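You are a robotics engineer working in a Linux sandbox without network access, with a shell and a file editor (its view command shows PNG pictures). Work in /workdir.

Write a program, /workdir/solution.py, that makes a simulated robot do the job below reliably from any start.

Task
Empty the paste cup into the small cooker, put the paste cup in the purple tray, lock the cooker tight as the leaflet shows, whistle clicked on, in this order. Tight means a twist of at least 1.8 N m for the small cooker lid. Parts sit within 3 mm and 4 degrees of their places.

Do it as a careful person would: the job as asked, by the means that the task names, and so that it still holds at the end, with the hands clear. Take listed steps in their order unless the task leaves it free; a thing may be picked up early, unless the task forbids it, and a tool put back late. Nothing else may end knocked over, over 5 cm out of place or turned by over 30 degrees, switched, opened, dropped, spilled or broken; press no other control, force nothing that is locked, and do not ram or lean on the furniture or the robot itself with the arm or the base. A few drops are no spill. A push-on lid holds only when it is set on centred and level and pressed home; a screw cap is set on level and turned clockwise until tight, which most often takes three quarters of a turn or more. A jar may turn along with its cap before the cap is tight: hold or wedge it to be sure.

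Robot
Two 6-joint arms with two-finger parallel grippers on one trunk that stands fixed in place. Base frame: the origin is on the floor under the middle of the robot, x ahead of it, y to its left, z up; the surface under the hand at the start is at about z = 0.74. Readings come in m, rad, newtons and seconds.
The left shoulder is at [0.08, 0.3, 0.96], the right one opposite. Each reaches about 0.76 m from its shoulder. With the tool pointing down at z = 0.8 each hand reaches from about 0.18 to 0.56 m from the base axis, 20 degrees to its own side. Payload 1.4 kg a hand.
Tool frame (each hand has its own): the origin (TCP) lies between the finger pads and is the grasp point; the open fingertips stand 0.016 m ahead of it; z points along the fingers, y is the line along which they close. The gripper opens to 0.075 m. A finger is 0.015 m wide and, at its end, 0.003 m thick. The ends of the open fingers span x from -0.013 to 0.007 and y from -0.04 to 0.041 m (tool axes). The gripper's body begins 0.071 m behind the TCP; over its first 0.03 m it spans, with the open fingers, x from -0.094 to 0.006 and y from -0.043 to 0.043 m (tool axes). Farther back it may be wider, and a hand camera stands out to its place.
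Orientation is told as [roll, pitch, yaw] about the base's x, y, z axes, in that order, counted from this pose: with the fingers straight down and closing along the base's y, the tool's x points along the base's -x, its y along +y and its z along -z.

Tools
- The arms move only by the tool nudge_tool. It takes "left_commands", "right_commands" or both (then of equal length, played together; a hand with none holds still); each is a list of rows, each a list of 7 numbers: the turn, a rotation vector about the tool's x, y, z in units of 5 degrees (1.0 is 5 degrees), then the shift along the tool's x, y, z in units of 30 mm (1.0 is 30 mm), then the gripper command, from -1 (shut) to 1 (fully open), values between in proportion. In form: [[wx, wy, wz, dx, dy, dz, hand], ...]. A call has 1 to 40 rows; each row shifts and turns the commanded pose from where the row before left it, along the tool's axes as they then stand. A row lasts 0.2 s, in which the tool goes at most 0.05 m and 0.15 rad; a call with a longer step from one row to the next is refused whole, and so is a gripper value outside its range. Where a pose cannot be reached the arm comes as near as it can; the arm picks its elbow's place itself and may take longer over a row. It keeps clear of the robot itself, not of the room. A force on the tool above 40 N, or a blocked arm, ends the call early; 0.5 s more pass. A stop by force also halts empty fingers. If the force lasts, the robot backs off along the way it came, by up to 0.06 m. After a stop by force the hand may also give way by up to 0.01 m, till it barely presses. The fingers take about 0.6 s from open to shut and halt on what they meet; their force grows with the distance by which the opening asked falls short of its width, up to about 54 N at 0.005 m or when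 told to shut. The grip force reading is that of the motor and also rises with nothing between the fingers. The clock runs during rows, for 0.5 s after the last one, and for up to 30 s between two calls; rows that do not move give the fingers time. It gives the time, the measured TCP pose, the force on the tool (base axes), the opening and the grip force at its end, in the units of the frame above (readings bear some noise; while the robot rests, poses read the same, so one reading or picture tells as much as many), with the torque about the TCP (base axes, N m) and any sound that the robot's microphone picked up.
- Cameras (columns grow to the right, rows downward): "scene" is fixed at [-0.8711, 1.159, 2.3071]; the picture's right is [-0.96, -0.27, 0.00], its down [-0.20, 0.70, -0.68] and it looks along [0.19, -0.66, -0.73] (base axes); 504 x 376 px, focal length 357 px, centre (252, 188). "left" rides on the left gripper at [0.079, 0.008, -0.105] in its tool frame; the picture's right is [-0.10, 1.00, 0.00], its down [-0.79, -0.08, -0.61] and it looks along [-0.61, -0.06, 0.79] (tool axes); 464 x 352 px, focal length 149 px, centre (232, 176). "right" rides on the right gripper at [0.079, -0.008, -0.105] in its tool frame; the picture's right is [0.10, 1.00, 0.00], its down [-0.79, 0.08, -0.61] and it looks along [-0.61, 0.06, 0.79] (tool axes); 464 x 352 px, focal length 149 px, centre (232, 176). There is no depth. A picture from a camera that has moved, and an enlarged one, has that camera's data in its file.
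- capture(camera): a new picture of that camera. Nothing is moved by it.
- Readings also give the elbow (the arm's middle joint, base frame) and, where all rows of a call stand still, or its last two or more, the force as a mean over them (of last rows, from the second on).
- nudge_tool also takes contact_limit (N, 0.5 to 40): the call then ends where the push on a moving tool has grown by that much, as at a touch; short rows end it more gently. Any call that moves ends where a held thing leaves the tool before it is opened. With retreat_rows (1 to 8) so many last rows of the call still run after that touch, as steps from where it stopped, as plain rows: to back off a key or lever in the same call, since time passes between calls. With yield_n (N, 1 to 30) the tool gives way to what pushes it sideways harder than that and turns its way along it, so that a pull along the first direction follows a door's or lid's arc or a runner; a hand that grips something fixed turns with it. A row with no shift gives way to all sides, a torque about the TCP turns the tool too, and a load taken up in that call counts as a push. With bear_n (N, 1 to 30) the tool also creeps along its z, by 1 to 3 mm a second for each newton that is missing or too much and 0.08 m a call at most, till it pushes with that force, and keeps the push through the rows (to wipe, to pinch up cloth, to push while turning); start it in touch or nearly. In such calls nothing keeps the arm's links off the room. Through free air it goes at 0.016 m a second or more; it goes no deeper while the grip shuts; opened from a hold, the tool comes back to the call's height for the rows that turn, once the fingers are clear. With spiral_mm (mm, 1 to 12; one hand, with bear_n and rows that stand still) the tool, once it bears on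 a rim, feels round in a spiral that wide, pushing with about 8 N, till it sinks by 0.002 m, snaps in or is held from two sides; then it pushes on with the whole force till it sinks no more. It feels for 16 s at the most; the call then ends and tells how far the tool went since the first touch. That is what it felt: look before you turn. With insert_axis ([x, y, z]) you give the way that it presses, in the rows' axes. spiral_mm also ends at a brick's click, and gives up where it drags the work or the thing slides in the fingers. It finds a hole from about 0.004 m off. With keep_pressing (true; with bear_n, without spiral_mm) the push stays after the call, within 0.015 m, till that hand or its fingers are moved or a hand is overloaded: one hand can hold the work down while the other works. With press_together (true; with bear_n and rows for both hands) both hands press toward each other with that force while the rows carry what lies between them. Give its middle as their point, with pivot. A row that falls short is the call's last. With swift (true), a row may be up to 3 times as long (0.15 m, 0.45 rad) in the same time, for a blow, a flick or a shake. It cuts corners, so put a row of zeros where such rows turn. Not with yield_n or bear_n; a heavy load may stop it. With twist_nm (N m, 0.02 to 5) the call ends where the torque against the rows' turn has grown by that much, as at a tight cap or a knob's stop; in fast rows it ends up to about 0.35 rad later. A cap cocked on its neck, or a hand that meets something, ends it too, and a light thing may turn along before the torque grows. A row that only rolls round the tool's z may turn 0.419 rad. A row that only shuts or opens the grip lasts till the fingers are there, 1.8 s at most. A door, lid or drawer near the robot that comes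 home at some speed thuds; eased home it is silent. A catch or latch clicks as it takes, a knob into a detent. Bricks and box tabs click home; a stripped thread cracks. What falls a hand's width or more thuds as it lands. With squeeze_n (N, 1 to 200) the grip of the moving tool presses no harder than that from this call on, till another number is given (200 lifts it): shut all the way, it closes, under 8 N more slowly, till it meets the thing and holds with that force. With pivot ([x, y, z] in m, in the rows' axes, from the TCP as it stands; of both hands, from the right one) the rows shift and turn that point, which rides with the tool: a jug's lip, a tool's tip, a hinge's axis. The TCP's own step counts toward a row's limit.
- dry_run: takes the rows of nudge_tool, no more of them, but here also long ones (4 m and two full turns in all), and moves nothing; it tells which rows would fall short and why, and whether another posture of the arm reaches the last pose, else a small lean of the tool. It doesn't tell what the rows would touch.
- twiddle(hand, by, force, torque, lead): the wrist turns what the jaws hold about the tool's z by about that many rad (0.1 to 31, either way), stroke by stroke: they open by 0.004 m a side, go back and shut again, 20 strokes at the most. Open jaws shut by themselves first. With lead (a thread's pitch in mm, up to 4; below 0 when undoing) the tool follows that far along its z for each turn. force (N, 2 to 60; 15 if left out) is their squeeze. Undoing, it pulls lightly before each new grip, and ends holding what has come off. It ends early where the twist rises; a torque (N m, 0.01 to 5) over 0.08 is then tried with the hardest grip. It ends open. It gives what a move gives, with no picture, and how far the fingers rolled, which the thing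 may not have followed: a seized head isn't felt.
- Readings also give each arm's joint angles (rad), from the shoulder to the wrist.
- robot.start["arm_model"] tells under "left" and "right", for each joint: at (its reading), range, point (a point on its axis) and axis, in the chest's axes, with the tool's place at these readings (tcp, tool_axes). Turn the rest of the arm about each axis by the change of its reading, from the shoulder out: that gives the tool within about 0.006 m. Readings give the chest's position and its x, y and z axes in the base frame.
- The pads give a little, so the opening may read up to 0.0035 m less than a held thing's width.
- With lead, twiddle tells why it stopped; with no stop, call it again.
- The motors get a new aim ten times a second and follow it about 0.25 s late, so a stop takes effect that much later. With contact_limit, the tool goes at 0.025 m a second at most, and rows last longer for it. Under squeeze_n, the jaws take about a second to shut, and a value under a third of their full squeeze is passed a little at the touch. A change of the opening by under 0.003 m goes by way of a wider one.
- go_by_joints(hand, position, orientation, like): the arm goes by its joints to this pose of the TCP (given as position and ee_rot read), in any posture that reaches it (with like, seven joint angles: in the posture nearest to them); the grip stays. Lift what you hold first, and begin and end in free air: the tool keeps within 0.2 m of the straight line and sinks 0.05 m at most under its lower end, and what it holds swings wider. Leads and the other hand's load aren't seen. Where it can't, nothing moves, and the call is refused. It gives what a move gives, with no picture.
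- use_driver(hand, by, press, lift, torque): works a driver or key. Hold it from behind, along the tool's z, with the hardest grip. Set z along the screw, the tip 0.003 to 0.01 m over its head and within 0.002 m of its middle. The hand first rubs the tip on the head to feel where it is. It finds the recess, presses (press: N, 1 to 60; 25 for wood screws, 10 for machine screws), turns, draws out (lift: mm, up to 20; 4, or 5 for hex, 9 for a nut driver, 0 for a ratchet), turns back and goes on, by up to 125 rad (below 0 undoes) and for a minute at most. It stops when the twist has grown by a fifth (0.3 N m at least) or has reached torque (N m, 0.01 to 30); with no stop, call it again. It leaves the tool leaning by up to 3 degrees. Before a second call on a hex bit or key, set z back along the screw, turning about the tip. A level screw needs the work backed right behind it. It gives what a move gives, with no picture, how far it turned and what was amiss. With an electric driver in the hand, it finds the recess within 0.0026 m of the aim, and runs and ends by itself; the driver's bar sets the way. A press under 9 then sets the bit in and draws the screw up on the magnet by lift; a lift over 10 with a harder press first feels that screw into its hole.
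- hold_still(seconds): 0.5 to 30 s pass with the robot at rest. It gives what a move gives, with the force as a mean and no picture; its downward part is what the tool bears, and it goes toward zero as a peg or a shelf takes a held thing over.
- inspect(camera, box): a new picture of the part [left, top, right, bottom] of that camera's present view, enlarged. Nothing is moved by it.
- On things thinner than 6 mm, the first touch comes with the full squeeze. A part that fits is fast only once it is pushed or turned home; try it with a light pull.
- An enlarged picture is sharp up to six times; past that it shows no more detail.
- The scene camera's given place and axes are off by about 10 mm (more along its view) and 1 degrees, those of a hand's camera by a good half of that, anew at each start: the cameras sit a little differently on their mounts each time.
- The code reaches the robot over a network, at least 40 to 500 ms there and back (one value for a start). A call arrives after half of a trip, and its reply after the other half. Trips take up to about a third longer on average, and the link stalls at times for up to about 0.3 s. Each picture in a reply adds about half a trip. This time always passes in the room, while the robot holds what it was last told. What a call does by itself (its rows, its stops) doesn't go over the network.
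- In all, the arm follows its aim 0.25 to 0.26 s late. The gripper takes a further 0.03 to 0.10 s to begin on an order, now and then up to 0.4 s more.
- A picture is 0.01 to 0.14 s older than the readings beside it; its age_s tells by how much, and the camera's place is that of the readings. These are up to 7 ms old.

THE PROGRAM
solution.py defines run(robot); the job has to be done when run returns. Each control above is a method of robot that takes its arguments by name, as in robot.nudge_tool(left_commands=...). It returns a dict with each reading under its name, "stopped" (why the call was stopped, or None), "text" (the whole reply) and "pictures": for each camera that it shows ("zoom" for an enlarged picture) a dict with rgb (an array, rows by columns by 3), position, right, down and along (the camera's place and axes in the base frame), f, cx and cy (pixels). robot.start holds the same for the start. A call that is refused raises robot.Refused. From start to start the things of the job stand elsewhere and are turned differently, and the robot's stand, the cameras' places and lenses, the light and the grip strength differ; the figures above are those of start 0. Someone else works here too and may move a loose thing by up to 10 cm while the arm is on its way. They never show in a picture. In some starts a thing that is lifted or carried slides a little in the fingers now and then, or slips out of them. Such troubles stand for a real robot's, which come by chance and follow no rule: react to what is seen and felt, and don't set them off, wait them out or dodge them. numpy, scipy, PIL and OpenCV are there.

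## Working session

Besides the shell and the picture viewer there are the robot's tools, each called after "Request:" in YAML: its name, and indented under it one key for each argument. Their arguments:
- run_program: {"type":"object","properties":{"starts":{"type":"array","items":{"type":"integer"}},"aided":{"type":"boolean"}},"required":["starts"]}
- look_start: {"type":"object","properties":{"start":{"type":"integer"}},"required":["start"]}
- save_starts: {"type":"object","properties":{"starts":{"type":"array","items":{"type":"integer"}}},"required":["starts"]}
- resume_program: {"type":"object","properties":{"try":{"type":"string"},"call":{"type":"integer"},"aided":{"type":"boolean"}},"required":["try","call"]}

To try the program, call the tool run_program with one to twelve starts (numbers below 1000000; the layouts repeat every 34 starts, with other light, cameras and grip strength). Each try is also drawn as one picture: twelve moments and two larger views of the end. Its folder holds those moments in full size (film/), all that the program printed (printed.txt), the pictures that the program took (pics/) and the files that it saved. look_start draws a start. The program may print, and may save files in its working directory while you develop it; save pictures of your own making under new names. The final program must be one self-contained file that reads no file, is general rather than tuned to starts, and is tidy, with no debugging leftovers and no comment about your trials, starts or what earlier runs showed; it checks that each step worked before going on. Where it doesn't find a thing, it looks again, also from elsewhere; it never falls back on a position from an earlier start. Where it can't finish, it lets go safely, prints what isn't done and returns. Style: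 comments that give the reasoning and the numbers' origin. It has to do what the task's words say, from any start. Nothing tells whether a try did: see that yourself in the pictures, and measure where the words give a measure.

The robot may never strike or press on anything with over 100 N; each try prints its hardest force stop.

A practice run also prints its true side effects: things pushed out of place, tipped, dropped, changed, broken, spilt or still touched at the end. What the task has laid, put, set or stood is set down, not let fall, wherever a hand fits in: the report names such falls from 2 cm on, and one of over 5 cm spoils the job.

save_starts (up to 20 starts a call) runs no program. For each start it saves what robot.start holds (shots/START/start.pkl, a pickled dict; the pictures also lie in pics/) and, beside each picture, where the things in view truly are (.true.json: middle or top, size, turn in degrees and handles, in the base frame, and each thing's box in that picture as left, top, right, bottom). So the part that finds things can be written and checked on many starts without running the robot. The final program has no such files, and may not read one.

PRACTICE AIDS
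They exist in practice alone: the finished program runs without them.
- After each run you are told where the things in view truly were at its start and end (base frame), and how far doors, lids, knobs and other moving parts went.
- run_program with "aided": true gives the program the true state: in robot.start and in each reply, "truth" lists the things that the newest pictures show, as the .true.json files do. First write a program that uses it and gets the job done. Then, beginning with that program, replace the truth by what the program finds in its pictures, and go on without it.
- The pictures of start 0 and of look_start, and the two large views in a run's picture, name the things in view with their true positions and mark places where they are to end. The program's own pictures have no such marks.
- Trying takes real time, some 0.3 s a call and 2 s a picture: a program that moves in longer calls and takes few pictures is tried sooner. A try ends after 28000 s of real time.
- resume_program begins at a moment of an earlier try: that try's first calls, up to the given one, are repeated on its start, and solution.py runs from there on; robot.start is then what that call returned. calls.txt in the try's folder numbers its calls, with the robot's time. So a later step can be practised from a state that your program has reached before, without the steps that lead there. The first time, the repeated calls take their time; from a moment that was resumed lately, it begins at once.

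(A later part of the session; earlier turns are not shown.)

```bash
cd /workdir; cat src/50_plan.py
```

```text
# ------------------------------------------------------------------ planning

ROOM = 0.010  # least clearance at the work, about twice the calibrated error of the hand
TRANSIT = 0.025  # least clearance on the way, where the soft arm strays more
SHY = 0.04  # more between the arms, since the robot's own guard halts them up to 6 cm apart
SLACK = 3.5 * DEG  # kept from the joints' limits, for friction lag and later corrections
RISE = np.array([0, 0.025, 0.06])  # every grasp and every place is entered from above, through these heights
ALL_ROUND = np.arange(0, 360, 10) * DEG
SHELF = [Block((-0.3, 0.168), (-0.42, 0.42), 0, 0.87), Drum(0.06, 0, 2)]  # the robot's own shelf and mast

PUSH_POINT = np.array([-0.006, 0, 0.015])  # the shut fingertips' corner that meets a handle's side
PUSH_HEIGHT = {1: 0.076, -1: LID_SEAT + 0.017}  # low on the pot's handle and on the lid's, as pushing fingers ride up
TWIST = 2.6  # N m; the 1.8 that are asked, and a margin for the joints' friction in the reading
LOCK_STEP = 3 * DEG  # 1 cm at the handles' ends, over which the soft arms gain about 5 N
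LOCK_TURN = 36.5 * DEG  # from setting the lid on to its stop, where the handles are in line


class Hold:
    """How a thing is held.

    `tools` are tool poses in its frame, each with a merit. The jaws come with `opening` and stop at
    `width`. `allowed` is the error that the grasp bears, in mm: along the hand, along the jaws, and upward.
    """

    def __init__(self, tools, merit, opening, width, allowed, yaws=ALL_ROUND):
        self.tools = turn(2, yaws) @ tools[:, None]  # a round thing may be held from any side
        self.merit, self.opening, self.width = np.asarray(merit, float), opening, width
        self.allowed, self.yaws = allowed, yaws


class Goal:
    """Poses at which a thing may be set down, each with a merit, relative to the thing that is to bear it.

    A close fit has an `entry`: the height above the seat at which the thing must be centred.
    """

    def __init__(self, support, poses, merit=0.0, entry=None):
        self.support, self.poses, self.merit, self.entry = support, poses, merit + np.zeros(len(poses)), entry

    def frame(self):
        return np.eye(4) if self.support is None else self.support.world()


def make_holds(world):
    """The hand leans outward, since that adds reach and brings the work into its camera's view.

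    Tilts are in degrees. The cup's and the whistle's odd ones are for picking them up when they have fallen over.
    """
    cup, rim, lid, knob = (np.array(tilts) for tilts in (
        (25, 35, 45, 55, -40, -52, -70, -90, 90, 110, 130), (38, 38, 26, 26, 46, 46), (20, 32, 8, -6, 20, 32, 8, 41),
        (40, 28, 48, -42, -55, -72, -90, 65, 78, 92, 108, 122, 136)))
    # The gasket is pinched across its section, the fingertips' lower corner level with its underside.
    corner = 0.016 * np.cos(rim * DEG) + 0.006 * np.sin(rim * DEG)
    by_the_ends = shift(z=0.0155) @ turn(0, np.array([90, -90]) * DEG)
    sides, backward = np.array([1, -1] * 3), np.repeat([0, 1], 4)
    return {
        world.cup: Hold(hand(0, 0, 0.047, 0, cup * DEG), -1.5 * (abs(cup - 40) > 20), OPEN, 0.0535, (2, 3, 4)),
        world.gasket: Hold(hand(GASKET_RADIUS, -0.004 * sides, corner, sides * np.pi / 2, rim * DEG),
                           -abs(rim - 38) / 50, 0.03, 0.0068, (5, 2, 1.2)),
        # The lid is heavy, so it is held where the handle joins it.
        world.lid: Hold(hand(0.105, 0, 0.031 + 0.002 * (lid > 40), np.pi * (1 - backward), lid * DEG),
                        -abs(lid - 20) / 80 - 0.15 * backward, 0.07, 0.0386, (3, 2, 2), yaws=np.zeros(1)),
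        world.whistle: Hold(np.vstack([hand(0, 0, np.where(knob > 60, 0.009, 0.02), 0, knob * DEG), by_the_ends]),
                            np.r_[-np.minimum(abs(knob - 40) / 50, 1), -1, -1], 0.048, 0.0272, (1.2, 2.5, 2.5))}


def gap(solid, frame, parts):
    """The least distance from a solid or thing at a frame to each group of balls."""
    return (solid.distance(place(invert(frame), parts[..., :3])) - parts[..., 3]).min(-1)


def gap_between(parts, others):
    apart = cdist(parts.reshape(-1, 4)[:, :3], others[:, :3]) - others[:, 3]
    return (apart.min(1).reshape(parts.shape[:-1]) - parts[..., 3]).min(-1)


class Planner:
    """Chooses among sampled poses by reach and by clearance from all that is known to be there."""

    def __init__(self, world):
        self.world, self.arms, self.holds = world, world.arms, make_holds(world)

    def other(self, arm):
        return self.arms[arm is self.arms[0]]

    def bulk(self, arm, q):
        """An arm and what it holds, as balls."""
        parts, thing = arm_parts(arm, q, arm.width), self.world.held(arm)
        if thing:
            parts.append(balls(place(arm.tool(q) @ thing.pose, thing.skin), 0.004))
        return np.concatenate(parts, -2)

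    def clearance(self, arm, q, width, carried=None, grip=None, touch=(), others=None):
        """The room around an arm in each posture. Fingers and a carried thing may meet the things in `touch`."""
        parts = arm_parts(arm, q, width)
        if grip is not None:
            parts.insert(0, balls(place(arm.tool(q) @ grip, carried.skin), 0.0))
        fine, coarse = np.concatenate(parts[:-6], -2), np.concatenate(parts[-6:], -2)
        whole = np.concatenate(parts[:-3], -2)
        # Fingers go where they are sent more exactly than the wrist does, so they need less room.
        room = np.minimum(fine[..., 2].min(-1) + 0.022, (coarse[..., 2] - coarse[..., 3]).min(-1) - TRAY_FLOOR) - TABLE
        room = np.min([room, *(gap(solid, np.eye(4), whole) for solid in SHELF),
                       gap(Drum(0.075, 0, 1.1), shift(*arm.base[:2]), whole),
                       *(0.1 * length(q - snag) for snag in arm.snags)], axis=0)
        for thing in self.world.things:
            if thing.pose is not None and thing is not carried and thing.holder() is None:
                room = np.minimum(room, gap(thing, thing.world(), coarse))
                if thing not in touch and (thing.parent or thing) not in touch:
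                    room = np.minimum(room, gap(thing, thing.world(), fine) + 0.005)
        if others is not None:
            room = np.minimum(room, gap_between(np.concatenate(parts, -2), others) - SHY)
        return room

    def rate(self, arm, tools, width, carried=None, grip=None, touch=(), others=None, need=ROOM):
        """Scores of up to 2 for moves, whose poses run along the first axis; minus infinity if impossible."""
        q = arm.solve(tools)
        slack, score = arm.slack(q).min(0), np.full(q.shape[1:-1], -np.inf)
        good = (slack > SLACK) & (abs(tools[0, ..., 2, 1]) < 0.45)
        if good.any():
            grip = None if grip is None else np.broadcast_to(grip, tools.shape)[:, good]
            room = self.clearance(arm, q[:, good], width, carried, grip, touch, others).min(0)
            score[good] = np.where(room > need, np.minimum(room / 0.022, 1), -np.inf)
            # Away from the joints' limits, with a straight wrist and with level jaws is best.
            score[good] += np.minimum(slack[good] / (15 * DEG), 1) - 0.15 * abs(q[0, good, 4])
            score[good] -= 4 * abs(tools[0, good, 2, 1])
        return score

    def access(self, arm, thing, goal, tools=None):
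        """For each of a goal's poses and each kind of hold: the best score, and its tool pose in the thing's frame."""
        hold = self.holds[thing]
        tools = hold.tools if tools is None else tools
        moves = shift(z=RISE[:, None, None, None]) @ goal.frame() @ goal.poses[:, None, None] @ tools
        score = self.rate(arm, moves, hold.opening, thing, invert(tools), touch=(goal.support,))
        return score.max(-1) + goal.merit[:, None], tools[np.arange(len(tools)), score.argmax(-1)]

    def grasps(self, arm, thing):
        """For each kind of hold: the best score for a thing where it is, and that tool pose in its frame."""
        hold = self.holds[thing]
        moves = shift(z=RISE[:, None, None]) @ thing.world() @ hold.tools
        # What has fallen may lie in a tight spot, where a light brush of a finger has to be put up with.
        score = self.rate(arm, moves, hold.opening, thing, touch=(thing, thing.parent), need=ROOM * (not thing.fallen))
        return score.max(-1), hold.tools[np.arange(len(score)), score.argmax(-1)]

    def transfer(self, thing, goal, pour=False):
        """The best arm and hold to take a thing to a goal: (score, arm, tool pose in the thing's frame)."""
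        hold, options = self.holds[thing], []
        for arm in self.arms:
            score, tools = self.grasps(arm, thing)
            for kind in np.flatnonzero(np.isfinite(score)):
                end = self.access(arm, thing, goal, hold.tools[kind][None])[0].max(initial=-np.inf)
                if pour:  # a cup that cannot go straight on to the tray will be set down for the other arm
                    end = self.pour(arm, invert(tools[kind]))[0] + max(0.5 * end, -0.3)
                options.append((score[kind] + hold.merit[kind] + end, arm, tools[kind]))
        return max(options, key=lambda option: option[0], default=(-np.inf, None, None))

    def room_at(self, thing, poses):
        """How far a thing would stand from all others at each of some poses; the tray does not count."""
        skins = balls(place(poses, thing.skin), 0.0)
        return np.min([gap(each, each.world(), skins) for each in self.world.things
                       if each not in (thing, self.world.tray) and each.pose is not None and not each.holder()], axis=0)

    def free_places(self, thing):
        """Places on the table with room for a thing, the nearer the better."""
        world, count = self.world, 300 if thing.turns else 40
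        x, y, yaw = world.random.uniform([*world.area[0], 0], [*world.area[1], 2 * np.pi], (10 * count, 3)).T
        spots = upright(x, y, TABLE, yaw)
        # A tall thing that has swung in the fingers may have to be set down leaning, and then rights itself.
        # The hold of one that had fallen may only allow laying it down, turned another way.
        stances = [np.eye(4)] + [shift(z=0.2 * thing.skin[0, 0]) @ turn(1, 12 * DEG)] * bool(thing.side)
        stances += [thing.stances[0]] * 2 if thing.fallen and not thing.full else []
        spots, count = spots @ np.resize(stances, spots.shape), count * len(stances)
        # A place is beside the tray, or for a small thing well inside it.
        outside = (abs(place(invert(world.tray.world()) @ spots, thing.skin)[..., :2]) - TRAY_HALF).max(-1)
        inside = (outside.max(1) < -0.03) & (thing is world.whistle)
        spots[inside, 2, 3] += TRAY_FLOOR
        spots = spots[(inside | (outside.min(1) > 0.015)) & (self.room_at(thing, spots) > 0.02)][:count]
        return Goal(None, spots, -length(origin(spots) - origin(thing.world())) - 2 * lean(spots))

    def stopover(self, thing, goal):
        """Free places to set a thing down for a new grasp, from which some hold leads on to the goal."""
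        places = self.free_places(thing)
        merit = np.full(len(places.poses), -np.inf)
        for arm in self.arms:
            onward = self.access(arm, thing, goal)[0].max(0, initial=-np.inf) + self.holds[thing].merit
            good = np.isfinite(onward)
            if good.any():
                here = self.access(arm, thing, places, self.holds[thing].tools[good])[0]
                merit = np.maximum(merit, (here + onward[good]).max(1))
        return Goal(None, places.poses[np.isfinite(merit)], merit[np.isfinite(merit)])

    def tray_places(self):
        """Places for the cup, the better the more room they leave at the things that are handled later."""
        world, (x, y) = self.world, TRAY_HALF - 0.047
        poses = shift(np.linspace(-x, x, 4)[:, None], np.linspace(-y, y, 7), TRAY_FLOOR).reshape(-1, 4, 4)
        spots = world.tray.world() @ poses
        room = self.room_at(world.cup, spots)
        good = (room > 0.012) & (length((origin(spots) - origin(world.gasket.world()))[:, :2]) > GASKET_RADIUS)
        return Goal(world.tray, poses[good], 10 * np.minimum(room[good], 0.06) - 0.6)

    def pour(self, arm, grip):
        """The best way to tip the held cup over the pot: (score, the cup's poses in the pot's frame)."""
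        pot, cup = self.world.pot, self.world.cup
        angle = np.arange(0, 141, 10)[:, None, None] * DEG
        # The lip stays 1 cm short of the pot's axis, as the paste leaves it with some speed.
        tipped = turn(2, ALL_ROUND[:, None]) @ shift(-0.01) @ turn(1, angle) @ shift(-0.028, 0, -0.072) @ turn(2, ALL_ROUND)
        above = pot.world() @ shift(z=0.165) @ tipped @ invert(grip)
        tipped = tipped[:, arm.slack(arm.solve(above[[0, 5, 11]])).min(0) > -5 * DEG]
        if tipped.shape[1] == 0:
            return -np.inf, None
        # It is as low as it can be with cup and hand 15 mm above the plane of the rim.
        body = np.vstack([*hand_parts(self.holds[cup].width), balls(place(grip, cup.skin), 0.0)])
        height = POT_TOP + 0.015 - (place(tipped @ invert(grip), body[:, :3])[..., 2] - body[:, 3]).min(-1)
        tipped = shift(z=height) @ tipped
        q = arm.solve(pot.world() @ tipped @ invert(grip))
        slack = np.minimum.accumulate(arm.slack(q))
        smooth = abs(np.diff(q, axis=0, prepend=q[:1])).max(-1) < 35 * DEG
        room = self.clearance(arm, q, self.holds[cup].width, cup, grip)
        count = np.logical_and.accumulate((slack > 2.5 * DEG) & smooth & (room > ROOM)).sum(0)
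        # The paste runs from 55 degrees on and is out by 110; more tilt clears the last of it.
        score = np.where(count > 11, 0.3 * (count - 12) + np.minimum(slack[11] / (10 * DEG), 1), -np.inf)
        score -= 12 * (height[6:12].max(0) - 0.16)
        best = np.argmax(score)
        return score[best], tipped[:count[best], best]

    def push_poses(self, pot, way, angles, radius, skew, tilt):
        """Tool poses that push, the pot's handle anticlockwise (way 1) or the lid's clockwise (way -1)."""
        tip = turn(2, angles) @ shift(radius, -way * 0.014, PUSH_HEIGHT[way]) @ turn(2, -angles)
        return pot @ tip @ hand(0, 0, 0, way * np.pi / 2 + skew, tilt) @ shift(*-PUSH_POINT)

    def pushers(self, pot):
        """Two arms that can push the handles together, as (arm, way, radius, skew, tilt) each; or None."""
        # With less than 55 degrees of tilt, the wide root of the fingers would meet the other handle.
        skew, tilt = (v.ravel() * DEG for v in np.meshgrid(np.arange(-40, 41, 10), (58, 64)))
        best = -np.inf, None
        for (holder, pusher), radius in itertools.product((self.arms, self.arms[::-1]), (0.195, 0.175, 0.155)):
            ranked = []
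            for arm, way, angles in ((holder, 1, [-9, -9, 3]), (pusher, -1, [38, 38, -5])):
                poses = self.push_poses(pot, way, np.array(angles)[:, None] * DEG, radius, skew, tilt)
                poses[0] = shift(z=0.04) @ poses[0]
                score = self.rate(arm, poses, 0.0, touch=(self.world.pot, self.world.lid)) - abs(skew) - abs(tilt - 58 * DEG)
                force = way * pot[:3, 1] * 1.3 * TWIST / radius
                ranked.append([(score[i], (arm, way, radius, skew[i], tilt[i]), q) for i, q in enumerate(arm.solve(poses[2]))
                               if np.isfinite(score[i]) and arm.slack(q + arm.deflection(q, force, PUSH_POINT)) > 0])
            for a, b in itertools.product(*ranked):
                score = a[0] + b[0] + 20 * (radius - 0.195)
                if score > best[0] and gap_between(np.vstack(arm_parts(holder, a[2], 0.0)[2:]),
                                                   np.vstack(arm_parts(pusher, b[2], 0.0))) > 0.008:
                    best = score, [a[1], b[1]]
        return best[1]

    def aside(self, arm):
        """A posture on the arm's own side: high up if the hand is empty, else so low that a fall does no harm."""
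        thing = self.world.held(arm)
        if thing is None:
            return arm.solve(hand(0.3, 0.48 * arm.side, 1.08, 35 * DEG * arm.side, 20 * DEG))
        x, z, yaw = (v.ravel() for v in np.meshgrid((0.32, 0.4, 0.48), (0.81, 0.86, 0.92, 0.98), ALL_ROUND))
        stance = np.eye(4) if thing.full else attitude(thing.world())
        tools = upright(x, 0.52 * arm.side, z, yaw) @ stance @ invert(thing.pose)
        score = self.rate(arm, tools[None], arm.width, thing, thing.pose, need=TRANSIT)
        return arm.solve(tools[np.argmax(score - 5 * z)])

    def line(self, arm, goal):
        """Joint angles for a straight move of the tool."""
        step = difference(arm.tool(), goal)
        parts = np.linspace(0, 1, int(max(length(step[3:]) / 0.004, length(step[:3]) / 0.03)) + 2)[1:]
        path = arm.solve(arm.tool() @ small_move(parts[:, None] * step))
        if arm.slack(path[-1]) < -0.5 * DEG or abs(np.diff([arm.q, *path], axis=0)).max() > 15 * DEG:
            raise Trouble("a straight move is out of reach")
        return path

    def route(self, arm, goal, detours=True):
        """A free joint path to a posture: direct if possible, else by random points, mostly higher up; or None."""
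        carried, random = self.world.held(arm), self.world.random
        grip, others = carried and carried.pose, self.bulk(self.other(arm), self.other(arm).q)

        def room(q):
            return self.clearance(arm, q, max(arm.width, arm.opening), carried, grip, others=others)

        def spare(q):
            """Room beyond what is needed. Near its ends a path needs little more than they have themselves."""
            away = length(origin(arm.tool(q)) - origin(arm.tool(ends))[:, None])
            return room(q) - np.minimum(TRANSIT, (own[:, None] - 0.002 + 0.15 * away).min(0))

        def leg(a, b):
            path = np.linspace(a, b, int(abs(b - a) @ [25, 25, 20, 10, 10, 4]) + 2)
            if carried and carried.full:  # it has to stay upright
                poses = arm.tool(path) @ grip
                path = arm.solve(upright(*origin(poses).T, heading(poses)) @ invert(grip))
                if arm.slack(path).min() < DEG or abs(np.diff(path, axis=0)).max() > 25 * DEG:
                    return None
            return path if (spare(path) > 0).all() else None

        ends = np.array([arm.q, goal])
        own = room(ends)
        if own[1] < 0.3 * ROOM or arm.slack(goal) < 0:
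            return None
        direct = leg(*ends)
        if direct is not None or not detours:
            return direct
        # Ways grow from both ends until a point is reached from both. The later rounds feel out of tight spots.
        trees = [[end[None]] for end in ends]
        for rank, scatter in enumerate((0.2, 0.5) + (0.08, 0.2, 0.4) * 3):
            if rank < 2:
                middles = arm.q + random.uniform(-0.1, 1.1, (400, 1)) * (goal - arm.q) - 0.25 * SHOULDER
            else:
                middles = random.choice([way[-1] for way in min(trees, key=len)], 120)
            points = middles + scatter * random.normal(size=middles.shape)
            points = points[arm.slack(points) > SLACK]
            points = points[spare(points) > 0.01 * (rank < 2)]
            for point in points[np.argsort(length(points[:, None] - ends).sum(1))][:40]:
                reached = []
                for tree in trees:
                    nearest_way = min(tree, key=lambda way: length(way[-1] - point))
                    for way in tree[:1] + [nearest_way] * (nearest_way is not tree[0]):
                        step = leg(way[-1], point)
                        if step is not None:
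                            reached.append(np.vstack([way, step]))
                            tree.append(reached[-1])
                            break
                if len(reached) == 2:
                    return np.vstack([reached[0], reached[1][::-1]])
        return None

    def viewpoints(self, arm, points, distance, slant, others=None):
        """A few unlike postures from which a camera sees some points, best first, clear of the balls `others`.

        `distance` and `slant` (from the vertical) are those that the line of sight should have.
        """
        middle = (points.min(0) + points.max(0)) / 2
        bearing = np.arctan2(*(middle - arm.base)[1::-1])
        yaw, tilt, far, aside = (v.ravel() for v in np.meshgrid(
            bearing + np.arange(-100, 101, 20) * DEG, np.arange(-5, 56, 10) * DEG, (0.8, 1, 1.25, 1.55), (-0.5, 0, 0.5)))
        # The part of the picture that the fingers leave free is centred 8 degrees off the tool's z.
        sight = vectors(-0.14, aside, 1)
        sight *= (far * distance / length(sight))[:, None]
        tools = hand(*middle, yaw, tilt) @ shift(*-(origin(arm.mount) + sight).T)
        score = self.rate(arm, tools[None], arm.width, others=others, need=TRANSIT)
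        good = np.isfinite(score)
        if not good.any():
            return []
        eyes, seen = origin(tools[good] @ arm.mount)[:, None], place(invert(tools[good] @ arm.mount), points)
        shown = (abs(seen[..., 0]) < 1.3 * seen[..., 2]) & (abs(seen[..., 1] / seen[..., 2] + 0.62) < 0.5)
        rays = points - eyes
        for *centre, radius in () if others is None else others[others[:, 3] > 0.005]:
            along = np.clip(((centre - eyes) * rays).sum(-1) / length(rays)**2, 0, 1)
            shown &= length(eyes + along[..., None] * rays - centre) > radius + 0.008
        line = middle + (eyes - middle) * np.linspace(0.1, 0.7, 13)[:, None]
        for thing in self.world.things:
            if thing.pose is not None and not thing.holder() and gap(thing, thing.world(), balls(points, 0.0)) > 0.001:
                shown &= gap(thing, thing.world(), balls(line, 0.01))[:, None] > 0
        steep = np.arccos((eyes[:, 0, 2] - middle[2]) / (far[good] * distance))
        score = (0.2 * score - abs(np.log(far)) - 0.3 * abs(aside))[good] + 4 * shown.mean(1) - 5 * (steep - slant)**2
        postures, order = [], np.argsort(-score)
        for q in arm.solve(tools[good][order[score[order] > score.max() - 0.8]]):
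            if all(length(q - better) > 0.4 for better in postures):
                postures.append(q)
        return postures[:8]
```

```bash
cd /workdir; cat src/60_hands.py
```

```text
# ------------------------------------------------------------ looking, handling

# Places of the left hand (x, y, z, tilt) from which its camera looks over the table; the right one's are mirrored.
LOOKOUTS = [(0.33, 0.3, 1.08, 20), (0.35, 0.1, 1.05, 18), (0.44, 0.42, 1.0, 12), (0.42, 0.2, 1.02, 12),
            (0.5, 0.15, 0.99, 32), (0.5, 0.45, 0.99, 32), (0.28, 0.45, 1.04, 5), (0.28, 0.1, 1.04, 5)]
HOVER = 0.012  # a thing is lined up this far above its first touch; the hand's height scatters by up to 6 mm
BEYOND = 0.004  # and it is lowered this much too far, so that it surely touches


def lookout(arm, x, y, z, tilt):
    return arm.solve(hand(x, y * arm.side, z, 0, tilt * DEG))


def gauge(tool, ahead, aside, up):
    """Turns a miss into multiples of what is allowed (mm): level along the hand, along its jaws, and upward."""
    jaws = tool[:3, 1]
    return np.array([np.cross(jaws, [0, 0, 1]) / ahead, jaws / aside, [0, 0, 1 / up]]) * 1000


class Hands:
    """Looks, grasps and set-downs, each checked before the next begins."""

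    def __init__(self, robot):
        self.motors = Motors(robot)
        self.world = World(self.motors)
        self.plan = Planner(self.world)
        self.arms = self.motors.arms
        self.first_pictures = []
        self.fall = None  # the point of the table over which a thing has left the hand

    def travel(self, arm, *postures):
        """Go to the first of some postures to which the way is direct, or failing that, to which there is any."""
        for detours, q in [(False, q) for q in postures] + [(True, q) for q in postures[:2]]:
            if abs(q - arm.q).max() < 1.5 * DEG:
                return
            path = self.plan.route(arm, q, detours)
            if path is not None:
                return self.motors.follow({arm: path}, 0.65 if self.world.held(arm) else 1.0)
        raise NoWay("no free way was found")

    def straight(self, arm, tool, pace=0.3):
        self.motors.follow({arm: self.plan.line(arm, tool)}, pace)

    def rise(self, arm, height, pace=0.3):
        """Lift the hand straight up, as far toward a height as the arm can."""
        tools = shift(z=np.linspace(height, 0, 9)) @ arm.tool()
        self.straight(arm, tools[np.argmax(arm.slack(arm.solve(tools)) > min(DEG, arm.slack(arm.q) - 1e-6))], pace)

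    def park(self, arm):
        try:
            self.travel(arm, self.plan.aside(arm))
        except NoWay:  # the arms may be crossed
            for each in (self.plan.other(arm), arm):
                self.travel(each, self.plan.aside(each))

    def make_way(self, arm, *postures):
        """Park the other arm if it is near this one's way through some postures."""
        other = self.plan.other(arm)
        way = np.vstack([np.linspace(a, b, 6)[1:] for a, b in zip((arm.q, *postures), postures)])
        if gap_between(self.plan.bulk(arm, way), self.plan.bulk(other, other.q)).min() < 0.06:
            self.park(other)

    def settle(self, arm, point, goal, allowed):
        """Bring a point of the tool to a place; `allowed` is a gauge for the miss.

        Friction leaves each joint about 0.25 degrees off. The wrist has the shortest lever, so it does
        the fine work, and the shoulder moves only for what the wrist cannot do.
        """
        for _ in range(4):
            miss = allowed @ (goal - place(arm.tool(), point[None])[0])
            if abs(miss).max() < 1:
                return
            slopes = allowed @ arm.jacobian(arm.q, point)
            for joints in ([3, 4], [1, 3, 4]):
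                change = np.zeros(6)
                change[joints] = np.linalg.lstsq(slopes[:, joints], miss, rcond=None)[0]
                if abs(miss - slopes @ change).max() < 0.8:
                    break
            self.motors.adjust(arm, np.clip(change, -2 * DEG, 2 * DEG) * (abs(change) > 0.1 * DEG))

    def see(self, arm, *things):
        """Measure things in one enlarged picture; gives those that were found."""
        picture = self.world.shoot(arm, self.world.frame(arm, things))
        return [thing for thing in things if self.world.find(picture, thing)]

    def scan(self, arm):
        """Measure all the loose things that a camera shows; gives those that were found."""
        world, picture = self.world, self.world.shoot(arm)
        if world.area is None:
            self.first_pictures.append(picture)
            world.place_leaflet(self.first_pictures[-4:])
        return [thing for thing in sorted(world.things, key=lambda thing: thing.parent is not None)
                if thing.edges and not thing.hidden and not thing.holder() and world.find(picture, thing)]

    def overlook(self, points, distance):
        """Bring the nearest empty hand's camera to look down on some points, and give that arm."""
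        free = [arm for arm in self.arms if not self.world.held(arm)]
        arm = min(free, key=lambda arm: length(arm.base - points.mean(0)))
        views = self.plan.viewpoints(arm, points, distance, 15 * DEG)
        self.make_way(arm, arm.q, *views[:1])
        self.travel(arm, *views)
        return arm

    def vantages(self):
        """Bring a camera to one place after another, first over and around where a thing fell; yields its arm."""
        offsets = [] if self.fall is None else [np.zeros(3), *ring(0.1, 0, 3) @ turn(2, self.world.random.uniform(0, 2))[:3, :3]]
        for offset in offsets:
            with contextlib.suppress(Trouble):
                yield self.overlook(self.fall + offset + ring(0.1, 0, 8), 0.27)
        for spot, arm in itertools.product(LOOKOUTS, self.arms[::-1]):
            if not self.world.held(arm):
                with contextlib.suppress(Trouble):
                    self.make_way(arm, lookout(arm, *spot))
                    self.travel(arm, lookout(arm, *spot))
                    yield arm

    def search(self, things):
        """Look over the table from one place after another until all the things have been seen."""
        wanted = {thing for thing in things if not (thing.holder() or thing.hidden or thing.parent is self.world.lid)}
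        for arm in self.vantages() if wanted else ():
            wanted -= set(self.scan(arm))
            if not wanted:
                self.fall = None
                break
        if wanted:
            raise Trouble("not found: " + ", ".join(sorted(thing.name for thing in wanted)))

    def look_at(self, thing):
        """Measure a thing from close above, and give the arm that looked."""
        arm = self.overlook(place(thing.world(), thing.skin), 0.2 + 0.6 * thing.size)
        seen = thing in self.scan(arm)
        if thing.side and thing.parent is None:  # it takes an enlarged picture to tell how it stands or lies
            seen |= self.world.detect(self.world.shoot(arm, self.world.frame(arm, [thing])), thing)
        if not seen:
            raise Trouble("the %s is not where it was" % thing.name)
        return arm

    def gripped(self, arm, thing):
        """The jaws show a thing's width to within the give of the pads, a sixth of it or 2.5 mm."""
        width = self.plan.holds[thing].width
        return abs(arm.width - width) < max(0.0025, width / 6)

    def check_grip(self, arm, thing):
        if arm.width < 0.002:
            raise Trouble("the %s has left the hand" % thing.name)

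    def secure(self, arm, thing):
        """Look whether a thing is still held as it was taken. One that has slid by half a pad may fall at any time."""
        self.check_grip(arm, thing)
        seen = thing is self.world.lid or self.see(arm, thing)  # a hand sees its lid at too flat an angle
        return seen and self.gripped(arm, thing) and length(origin(invert(thing.pose)) - thing.taken) < 0.008

    def unmoved(self, thing, before):
        step = difference(before, thing.world())
        return length(step[3:]) < 0.02 and length(step[:3]) < 10 * DEG

    def grasp_pose(self, thing, tool):
        """A grasp in the base frame, raised if the fingertips would dig into the table or clamp the pot's rim."""
        pose = thing.world() @ tool
        floor = origin(self.world.pot.world())[2] + POT_TOP + 0.001 if thing.parent is self.world.pot else self.world.floor(pose)
        half = self.plan.holds[thing].opening / 2
        tips = place(pose, np.array(list(itertools.product((0.0056, -0.0044), (-half, half), [0.016]))))
        return shift(z=max(0, floor - tips[:, 2].min())) @ pose

    def pick(self, arm, thing, tool):
        """Grasp a thing with the tool at a pose in its frame, and lift it. The hand stays empty if it has moved or slid."""
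        world, hold, before = self.world, self.plan.holds[thing], thing.world()
        high = arm.solve(shift(z=np.array([0.11, 0.09, 0.075, RISE[-1], 0.15])) @ before @ tool)
        room = self.plan.clearance(arm, high, hold.opening)
        high = high[np.argmax((arm.slack(high) > 0.9 * SLACK) & (room > 0.4 * ROOM))]
        self.make_way(arm, high, arm.solve(before @ tool))
        arm.opening = hold.opening
        self.travel(arm, high)
        # From high up the thing shows whole; the second look, close by, leaves little way to err on.
        for height in (place(before, thing.skin)[:, 2].max() - origin(before @ tool)[2] + 0.03, 0):
            if thing not in (self.scan(arm) if height else self.see(arm, thing)):
                raise Trouble("the %s is not where it was" % thing.name)
            if not self.unmoved(thing, before):
                return self.rise(arm, 0.04 * (not height))
            thing.handled = thing.handled or not height
            self.straight(arm, shift(z=height) @ self.grasp_pose(thing, tool))
        pose = self.grasp_pose(thing, tool)
        self.settle(arm, np.zeros(3), origin(pose), gauge(pose, *hold.allowed))
        self.motors.jaws(arm, 0.0)
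        if not self.gripped(arm, thing):
            raise Trouble("the grasp has missed the %s" % thing.name)
        # Shutting centres the thing between the pads; otherwise it stays as it stood.
        grip = invert(arm.tool()) @ thing.world()
        grip = shift(y=-(grip @ tool)[1, 3]) @ grip
        world.put(thing, arm.tool() @ grip, slip(1.8, 1, firm=0.6), arm)
        thing.taken = origin(invert(grip))
        self.bear(thing)
        world.loosen((arm, "joints"), 0.2 * abs(arm.sag(arm.q)))  # the links bend a little too, which no motor reads
        self.rise(arm, RISE[-1], 0.25)
        if not self.secure(arm, thing):
            self.free_hands()

    def watch(self, arm, points, postures):
        """Go to the first of some postures, and post the other hand to see some points meanwhile. Gives that arm."""
        self.make_way(arm, *postures)
        self.travel(arm, postures[0])
        other = self.plan.other(arm)
        views = self.plan.viewpoints(other, points, 0.27, 42 * DEG, np.vstack(self.plan.bulk(arm, postures)))
        with contextlib.suppress(NoWay):  # it may see enough from where it is
            self.travel(other, *views)
        return other

    def aim(self, arm, thing, goal):
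        """The best of a goal's poses for a thing as it is now held, relative to the goal's support."""
        yaws = turn(2, self.plan.holds[thing].yaws)
        score, tools = self.plan.access(arm, thing, goal, (yaws @ invert(thing.pose))[None])
        if not np.isfinite(score).any():
            return None
        best = score[:, 0].argmax()
        return goal.poses[best] @ tools[best, 0] @ thing.pose

    def carry(self, thing, make_goal):
        """Carry a held thing high over its goal and make sure that this is still there. Gives goal, seat and watcher."""
        arm = thing.holder()
        for _ in range(3):
            goal = make_goal()
            seat = self.aim(arm, thing, goal)
            if seat is None:
                raise Trouble("the %s cannot be brought to its place as it is held" % thing.name)
            before = goal.frame() @ seat
            points = place(before, thing.skin)
            if goal.support:
                points = np.vstack([points, place(goal.frame(), goal.support.skin)])
            postures = arm.solve(shift(z=np.array([RISE[-1] - 0.01, 0])) @ before @ invert(thing.pose))
            watcher = self.watch(arm, points, postures)
            if goal.support not in [None, *self.scan(watcher)] and goal.support not in self.scan(arm):
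                raise Trouble("the %s is not where it was" % goal.support.name)
            after = goal.frame() @ seat
            free = goal.entry is not None or self.plan.room_at(thing, after[None]) > 0.005
            if free and length(origin(after - before)) < 0.02:
                return goal, seat, watcher
        raise Trouble("the place for the %s keeps changing" % thing.name)

    def lower(self, thing, goal, seat, watcher):
        """Line a held thing up over its seat by sight, and lower it until it touches."""
        arm, exact, before = thing.holder(), goal.entry is not None, goal.frame() @ seat
        eyes = [watcher] if thing is self.world.lid else [watcher, arm]
        for looks in range(5 if exact else 1):
            self.check_grip(arm, thing)
            if looks:
                seen = {each for eye in eyes for each in self.see(eye, goal.support, thing)}
                if thing not in seen or length(origin(goal.frame() @ seat - before)) > 0.02:
                    raise Trouble("the %s could not be lined up" % thing.name)
            else:
                for eye in eyes[-1:] if exact else eyes:
                    self.see(eye, thing)
            # The thing hovers on the arc along which the shoulder will lower it.
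            point = origin(thing.pose)
            q = arm.solve(shift(z=goal.entry or 0.0) @ goal.frame() @ seat @ invert(thing.pose))
            arc = arm.jacobian(q, point)[:, 1]
            hover = arm.tool(q + SHOULDER * HOVER / arc[2])
            # It may miss that arc by 0.8 mm, a step of the sticky wrist, and be 7 mm off along it.
            allowed = np.array([[1, 0, -arc[0] / arc[2]], [0, 1, -arc[1] / arc[2]], [0, 0, 0.12]]) / 0.0008
            miss = abs(allowed @ origin(hover @ thing.pose - thing.world())).max()
            askew = length(difference(arm.tool(), hover)[:3]) > 2 * DEG
            if looks and miss < 1.15 + 0.15 * looks and not askew:
                break
            if miss > 6 or askew or not looks:
                self.straight(arm, hover, 0.25)
            if exact:
                self.settle(arm, point, origin(hover @ thing.pose), allowed)
        self.motors.sink(arm, point, origin(thing.world() - goal.frame() @ seat)[2] + BEYOND)

    def bear(self, thing):
        """Take up a held thing's weight with the next move."""
        thing.holder().force, thing.holder().point = thing.weight * UP, place(thing.pose, thing.centre)[0]

    def press(self, thing, force):
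        """Hand a held thing's weight over to its seat and press it down with some force more."""
        self.motors.exert(thing.holder(), -force * UP, origin(thing.pose))

    def release(self, thing, support=None, opening=None):
        """Let go of a thing that stands, and draw the hand away upward."""
        world, arm, pose = self.world, thing.holder(), thing.world()
        if support is None and lean(pose) > 45 * DEG:
            world.put(thing, shift(z=world.floor(pose) - place(pose, thing.skin)[:, 2].min()) @ pose, spread(5, 8, 5, 2))
        elif support is None:
            world.put(thing, upright(*origin(pose)[:2], world.floor(pose), heading(pose)), spread(0.3, 3, 4, 0.5))
        elif thing is world.lid:
            world.couple(pose, heading(invert(support.world()) @ pose))
        else:
            world.put(thing, pose, spread(2, 2, 2, 2), support)
        arm.force = np.zeros(3)
        self.motors.jaws(arm, opening or self.plan.holds[thing].opening)
        self.rise(arm, 0.08, 0.4)

    def set_down(self, thing, make_goal):
        """Set a held thing down on the table or in the tray."""
        self.lower(thing, *self.carry(thing, make_goal))
        self.press(thing, 0.3)
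        self.release(thing)

    def free_hands(self, keep=None):
        for thing in self.world.things:
            if thing.holder() and thing is not keep:
                self.set_down(thing, lambda: self.plan.free_places(thing))

    def fetch(self, thing, make_goal):
        """Get a thing into a hand that can bring it to a goal, setting it down for a new grasp if need be."""
        self.free_hands(keep=thing)
        for _ in range(5):
            if thing.holder():
                if self.aim(thing.holder(), thing, make_goal()) is not None:
                    return
                stopover = self.plan.stopover(thing, make_goal())
                self.set_down(thing, lambda: stopover)
                self.look_at(thing)
            score, arm, tool = self.plan.transfer(thing, make_goal())
            if not np.isfinite(score):
                score, arm, tool = self.plan.transfer(thing, self.plan.stopover(thing, make_goal()))
            if not np.isfinite(score):
                raise Trouble("no grasp leads on with the %s" % thing.name)
            self.pick(arm, thing, tool)
        raise Trouble("the %s could not be fetched" % thing.name)

    def recover(self, needed, again):
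        """After a trouble: note what is still held, draw both hands back, and look for the things needed next.

        If there is trouble `again` in the same step, the grasp may be to blame, so what is held is put down.
        """
        for arm in self.arms:
            thing = self.world.held(arm)
            if thing and arm.width > 0.002:
                self.bear(thing)
            else:
                if thing:  # there is no telling how far it has rolled
                    self.fall = np.r_[origin(thing.world())[:2], TABLE]
                    thing.pose = thing.parent = thing = None
                arm.force = np.zeros(3)
                if arm.opening == 0 and arm.width > 0.002:
                    self.motors.jaws(arm, min(arm.width + 0.02, OPEN))
            if self.plan.clearance(arm, arm.q, arm.width, thing, thing and thing.pose) < TRANSIT:
                self.rise(arm, 0.06)
        for arm in sorted(self.arms, key=lambda arm: self.world.held(arm) is not None):
            self.park(arm)
            if not self.world.held(arm) and arm.opening < OPEN:  # shut fingers hide the middle of the picture
                self.motors.jaws(arm, OPEN)
        self.search(needed)
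        if again:
            self.free_hands()
        for thing in needed:
            if thing.handled and thing.parent is None:
                self.look_at(thing)
```

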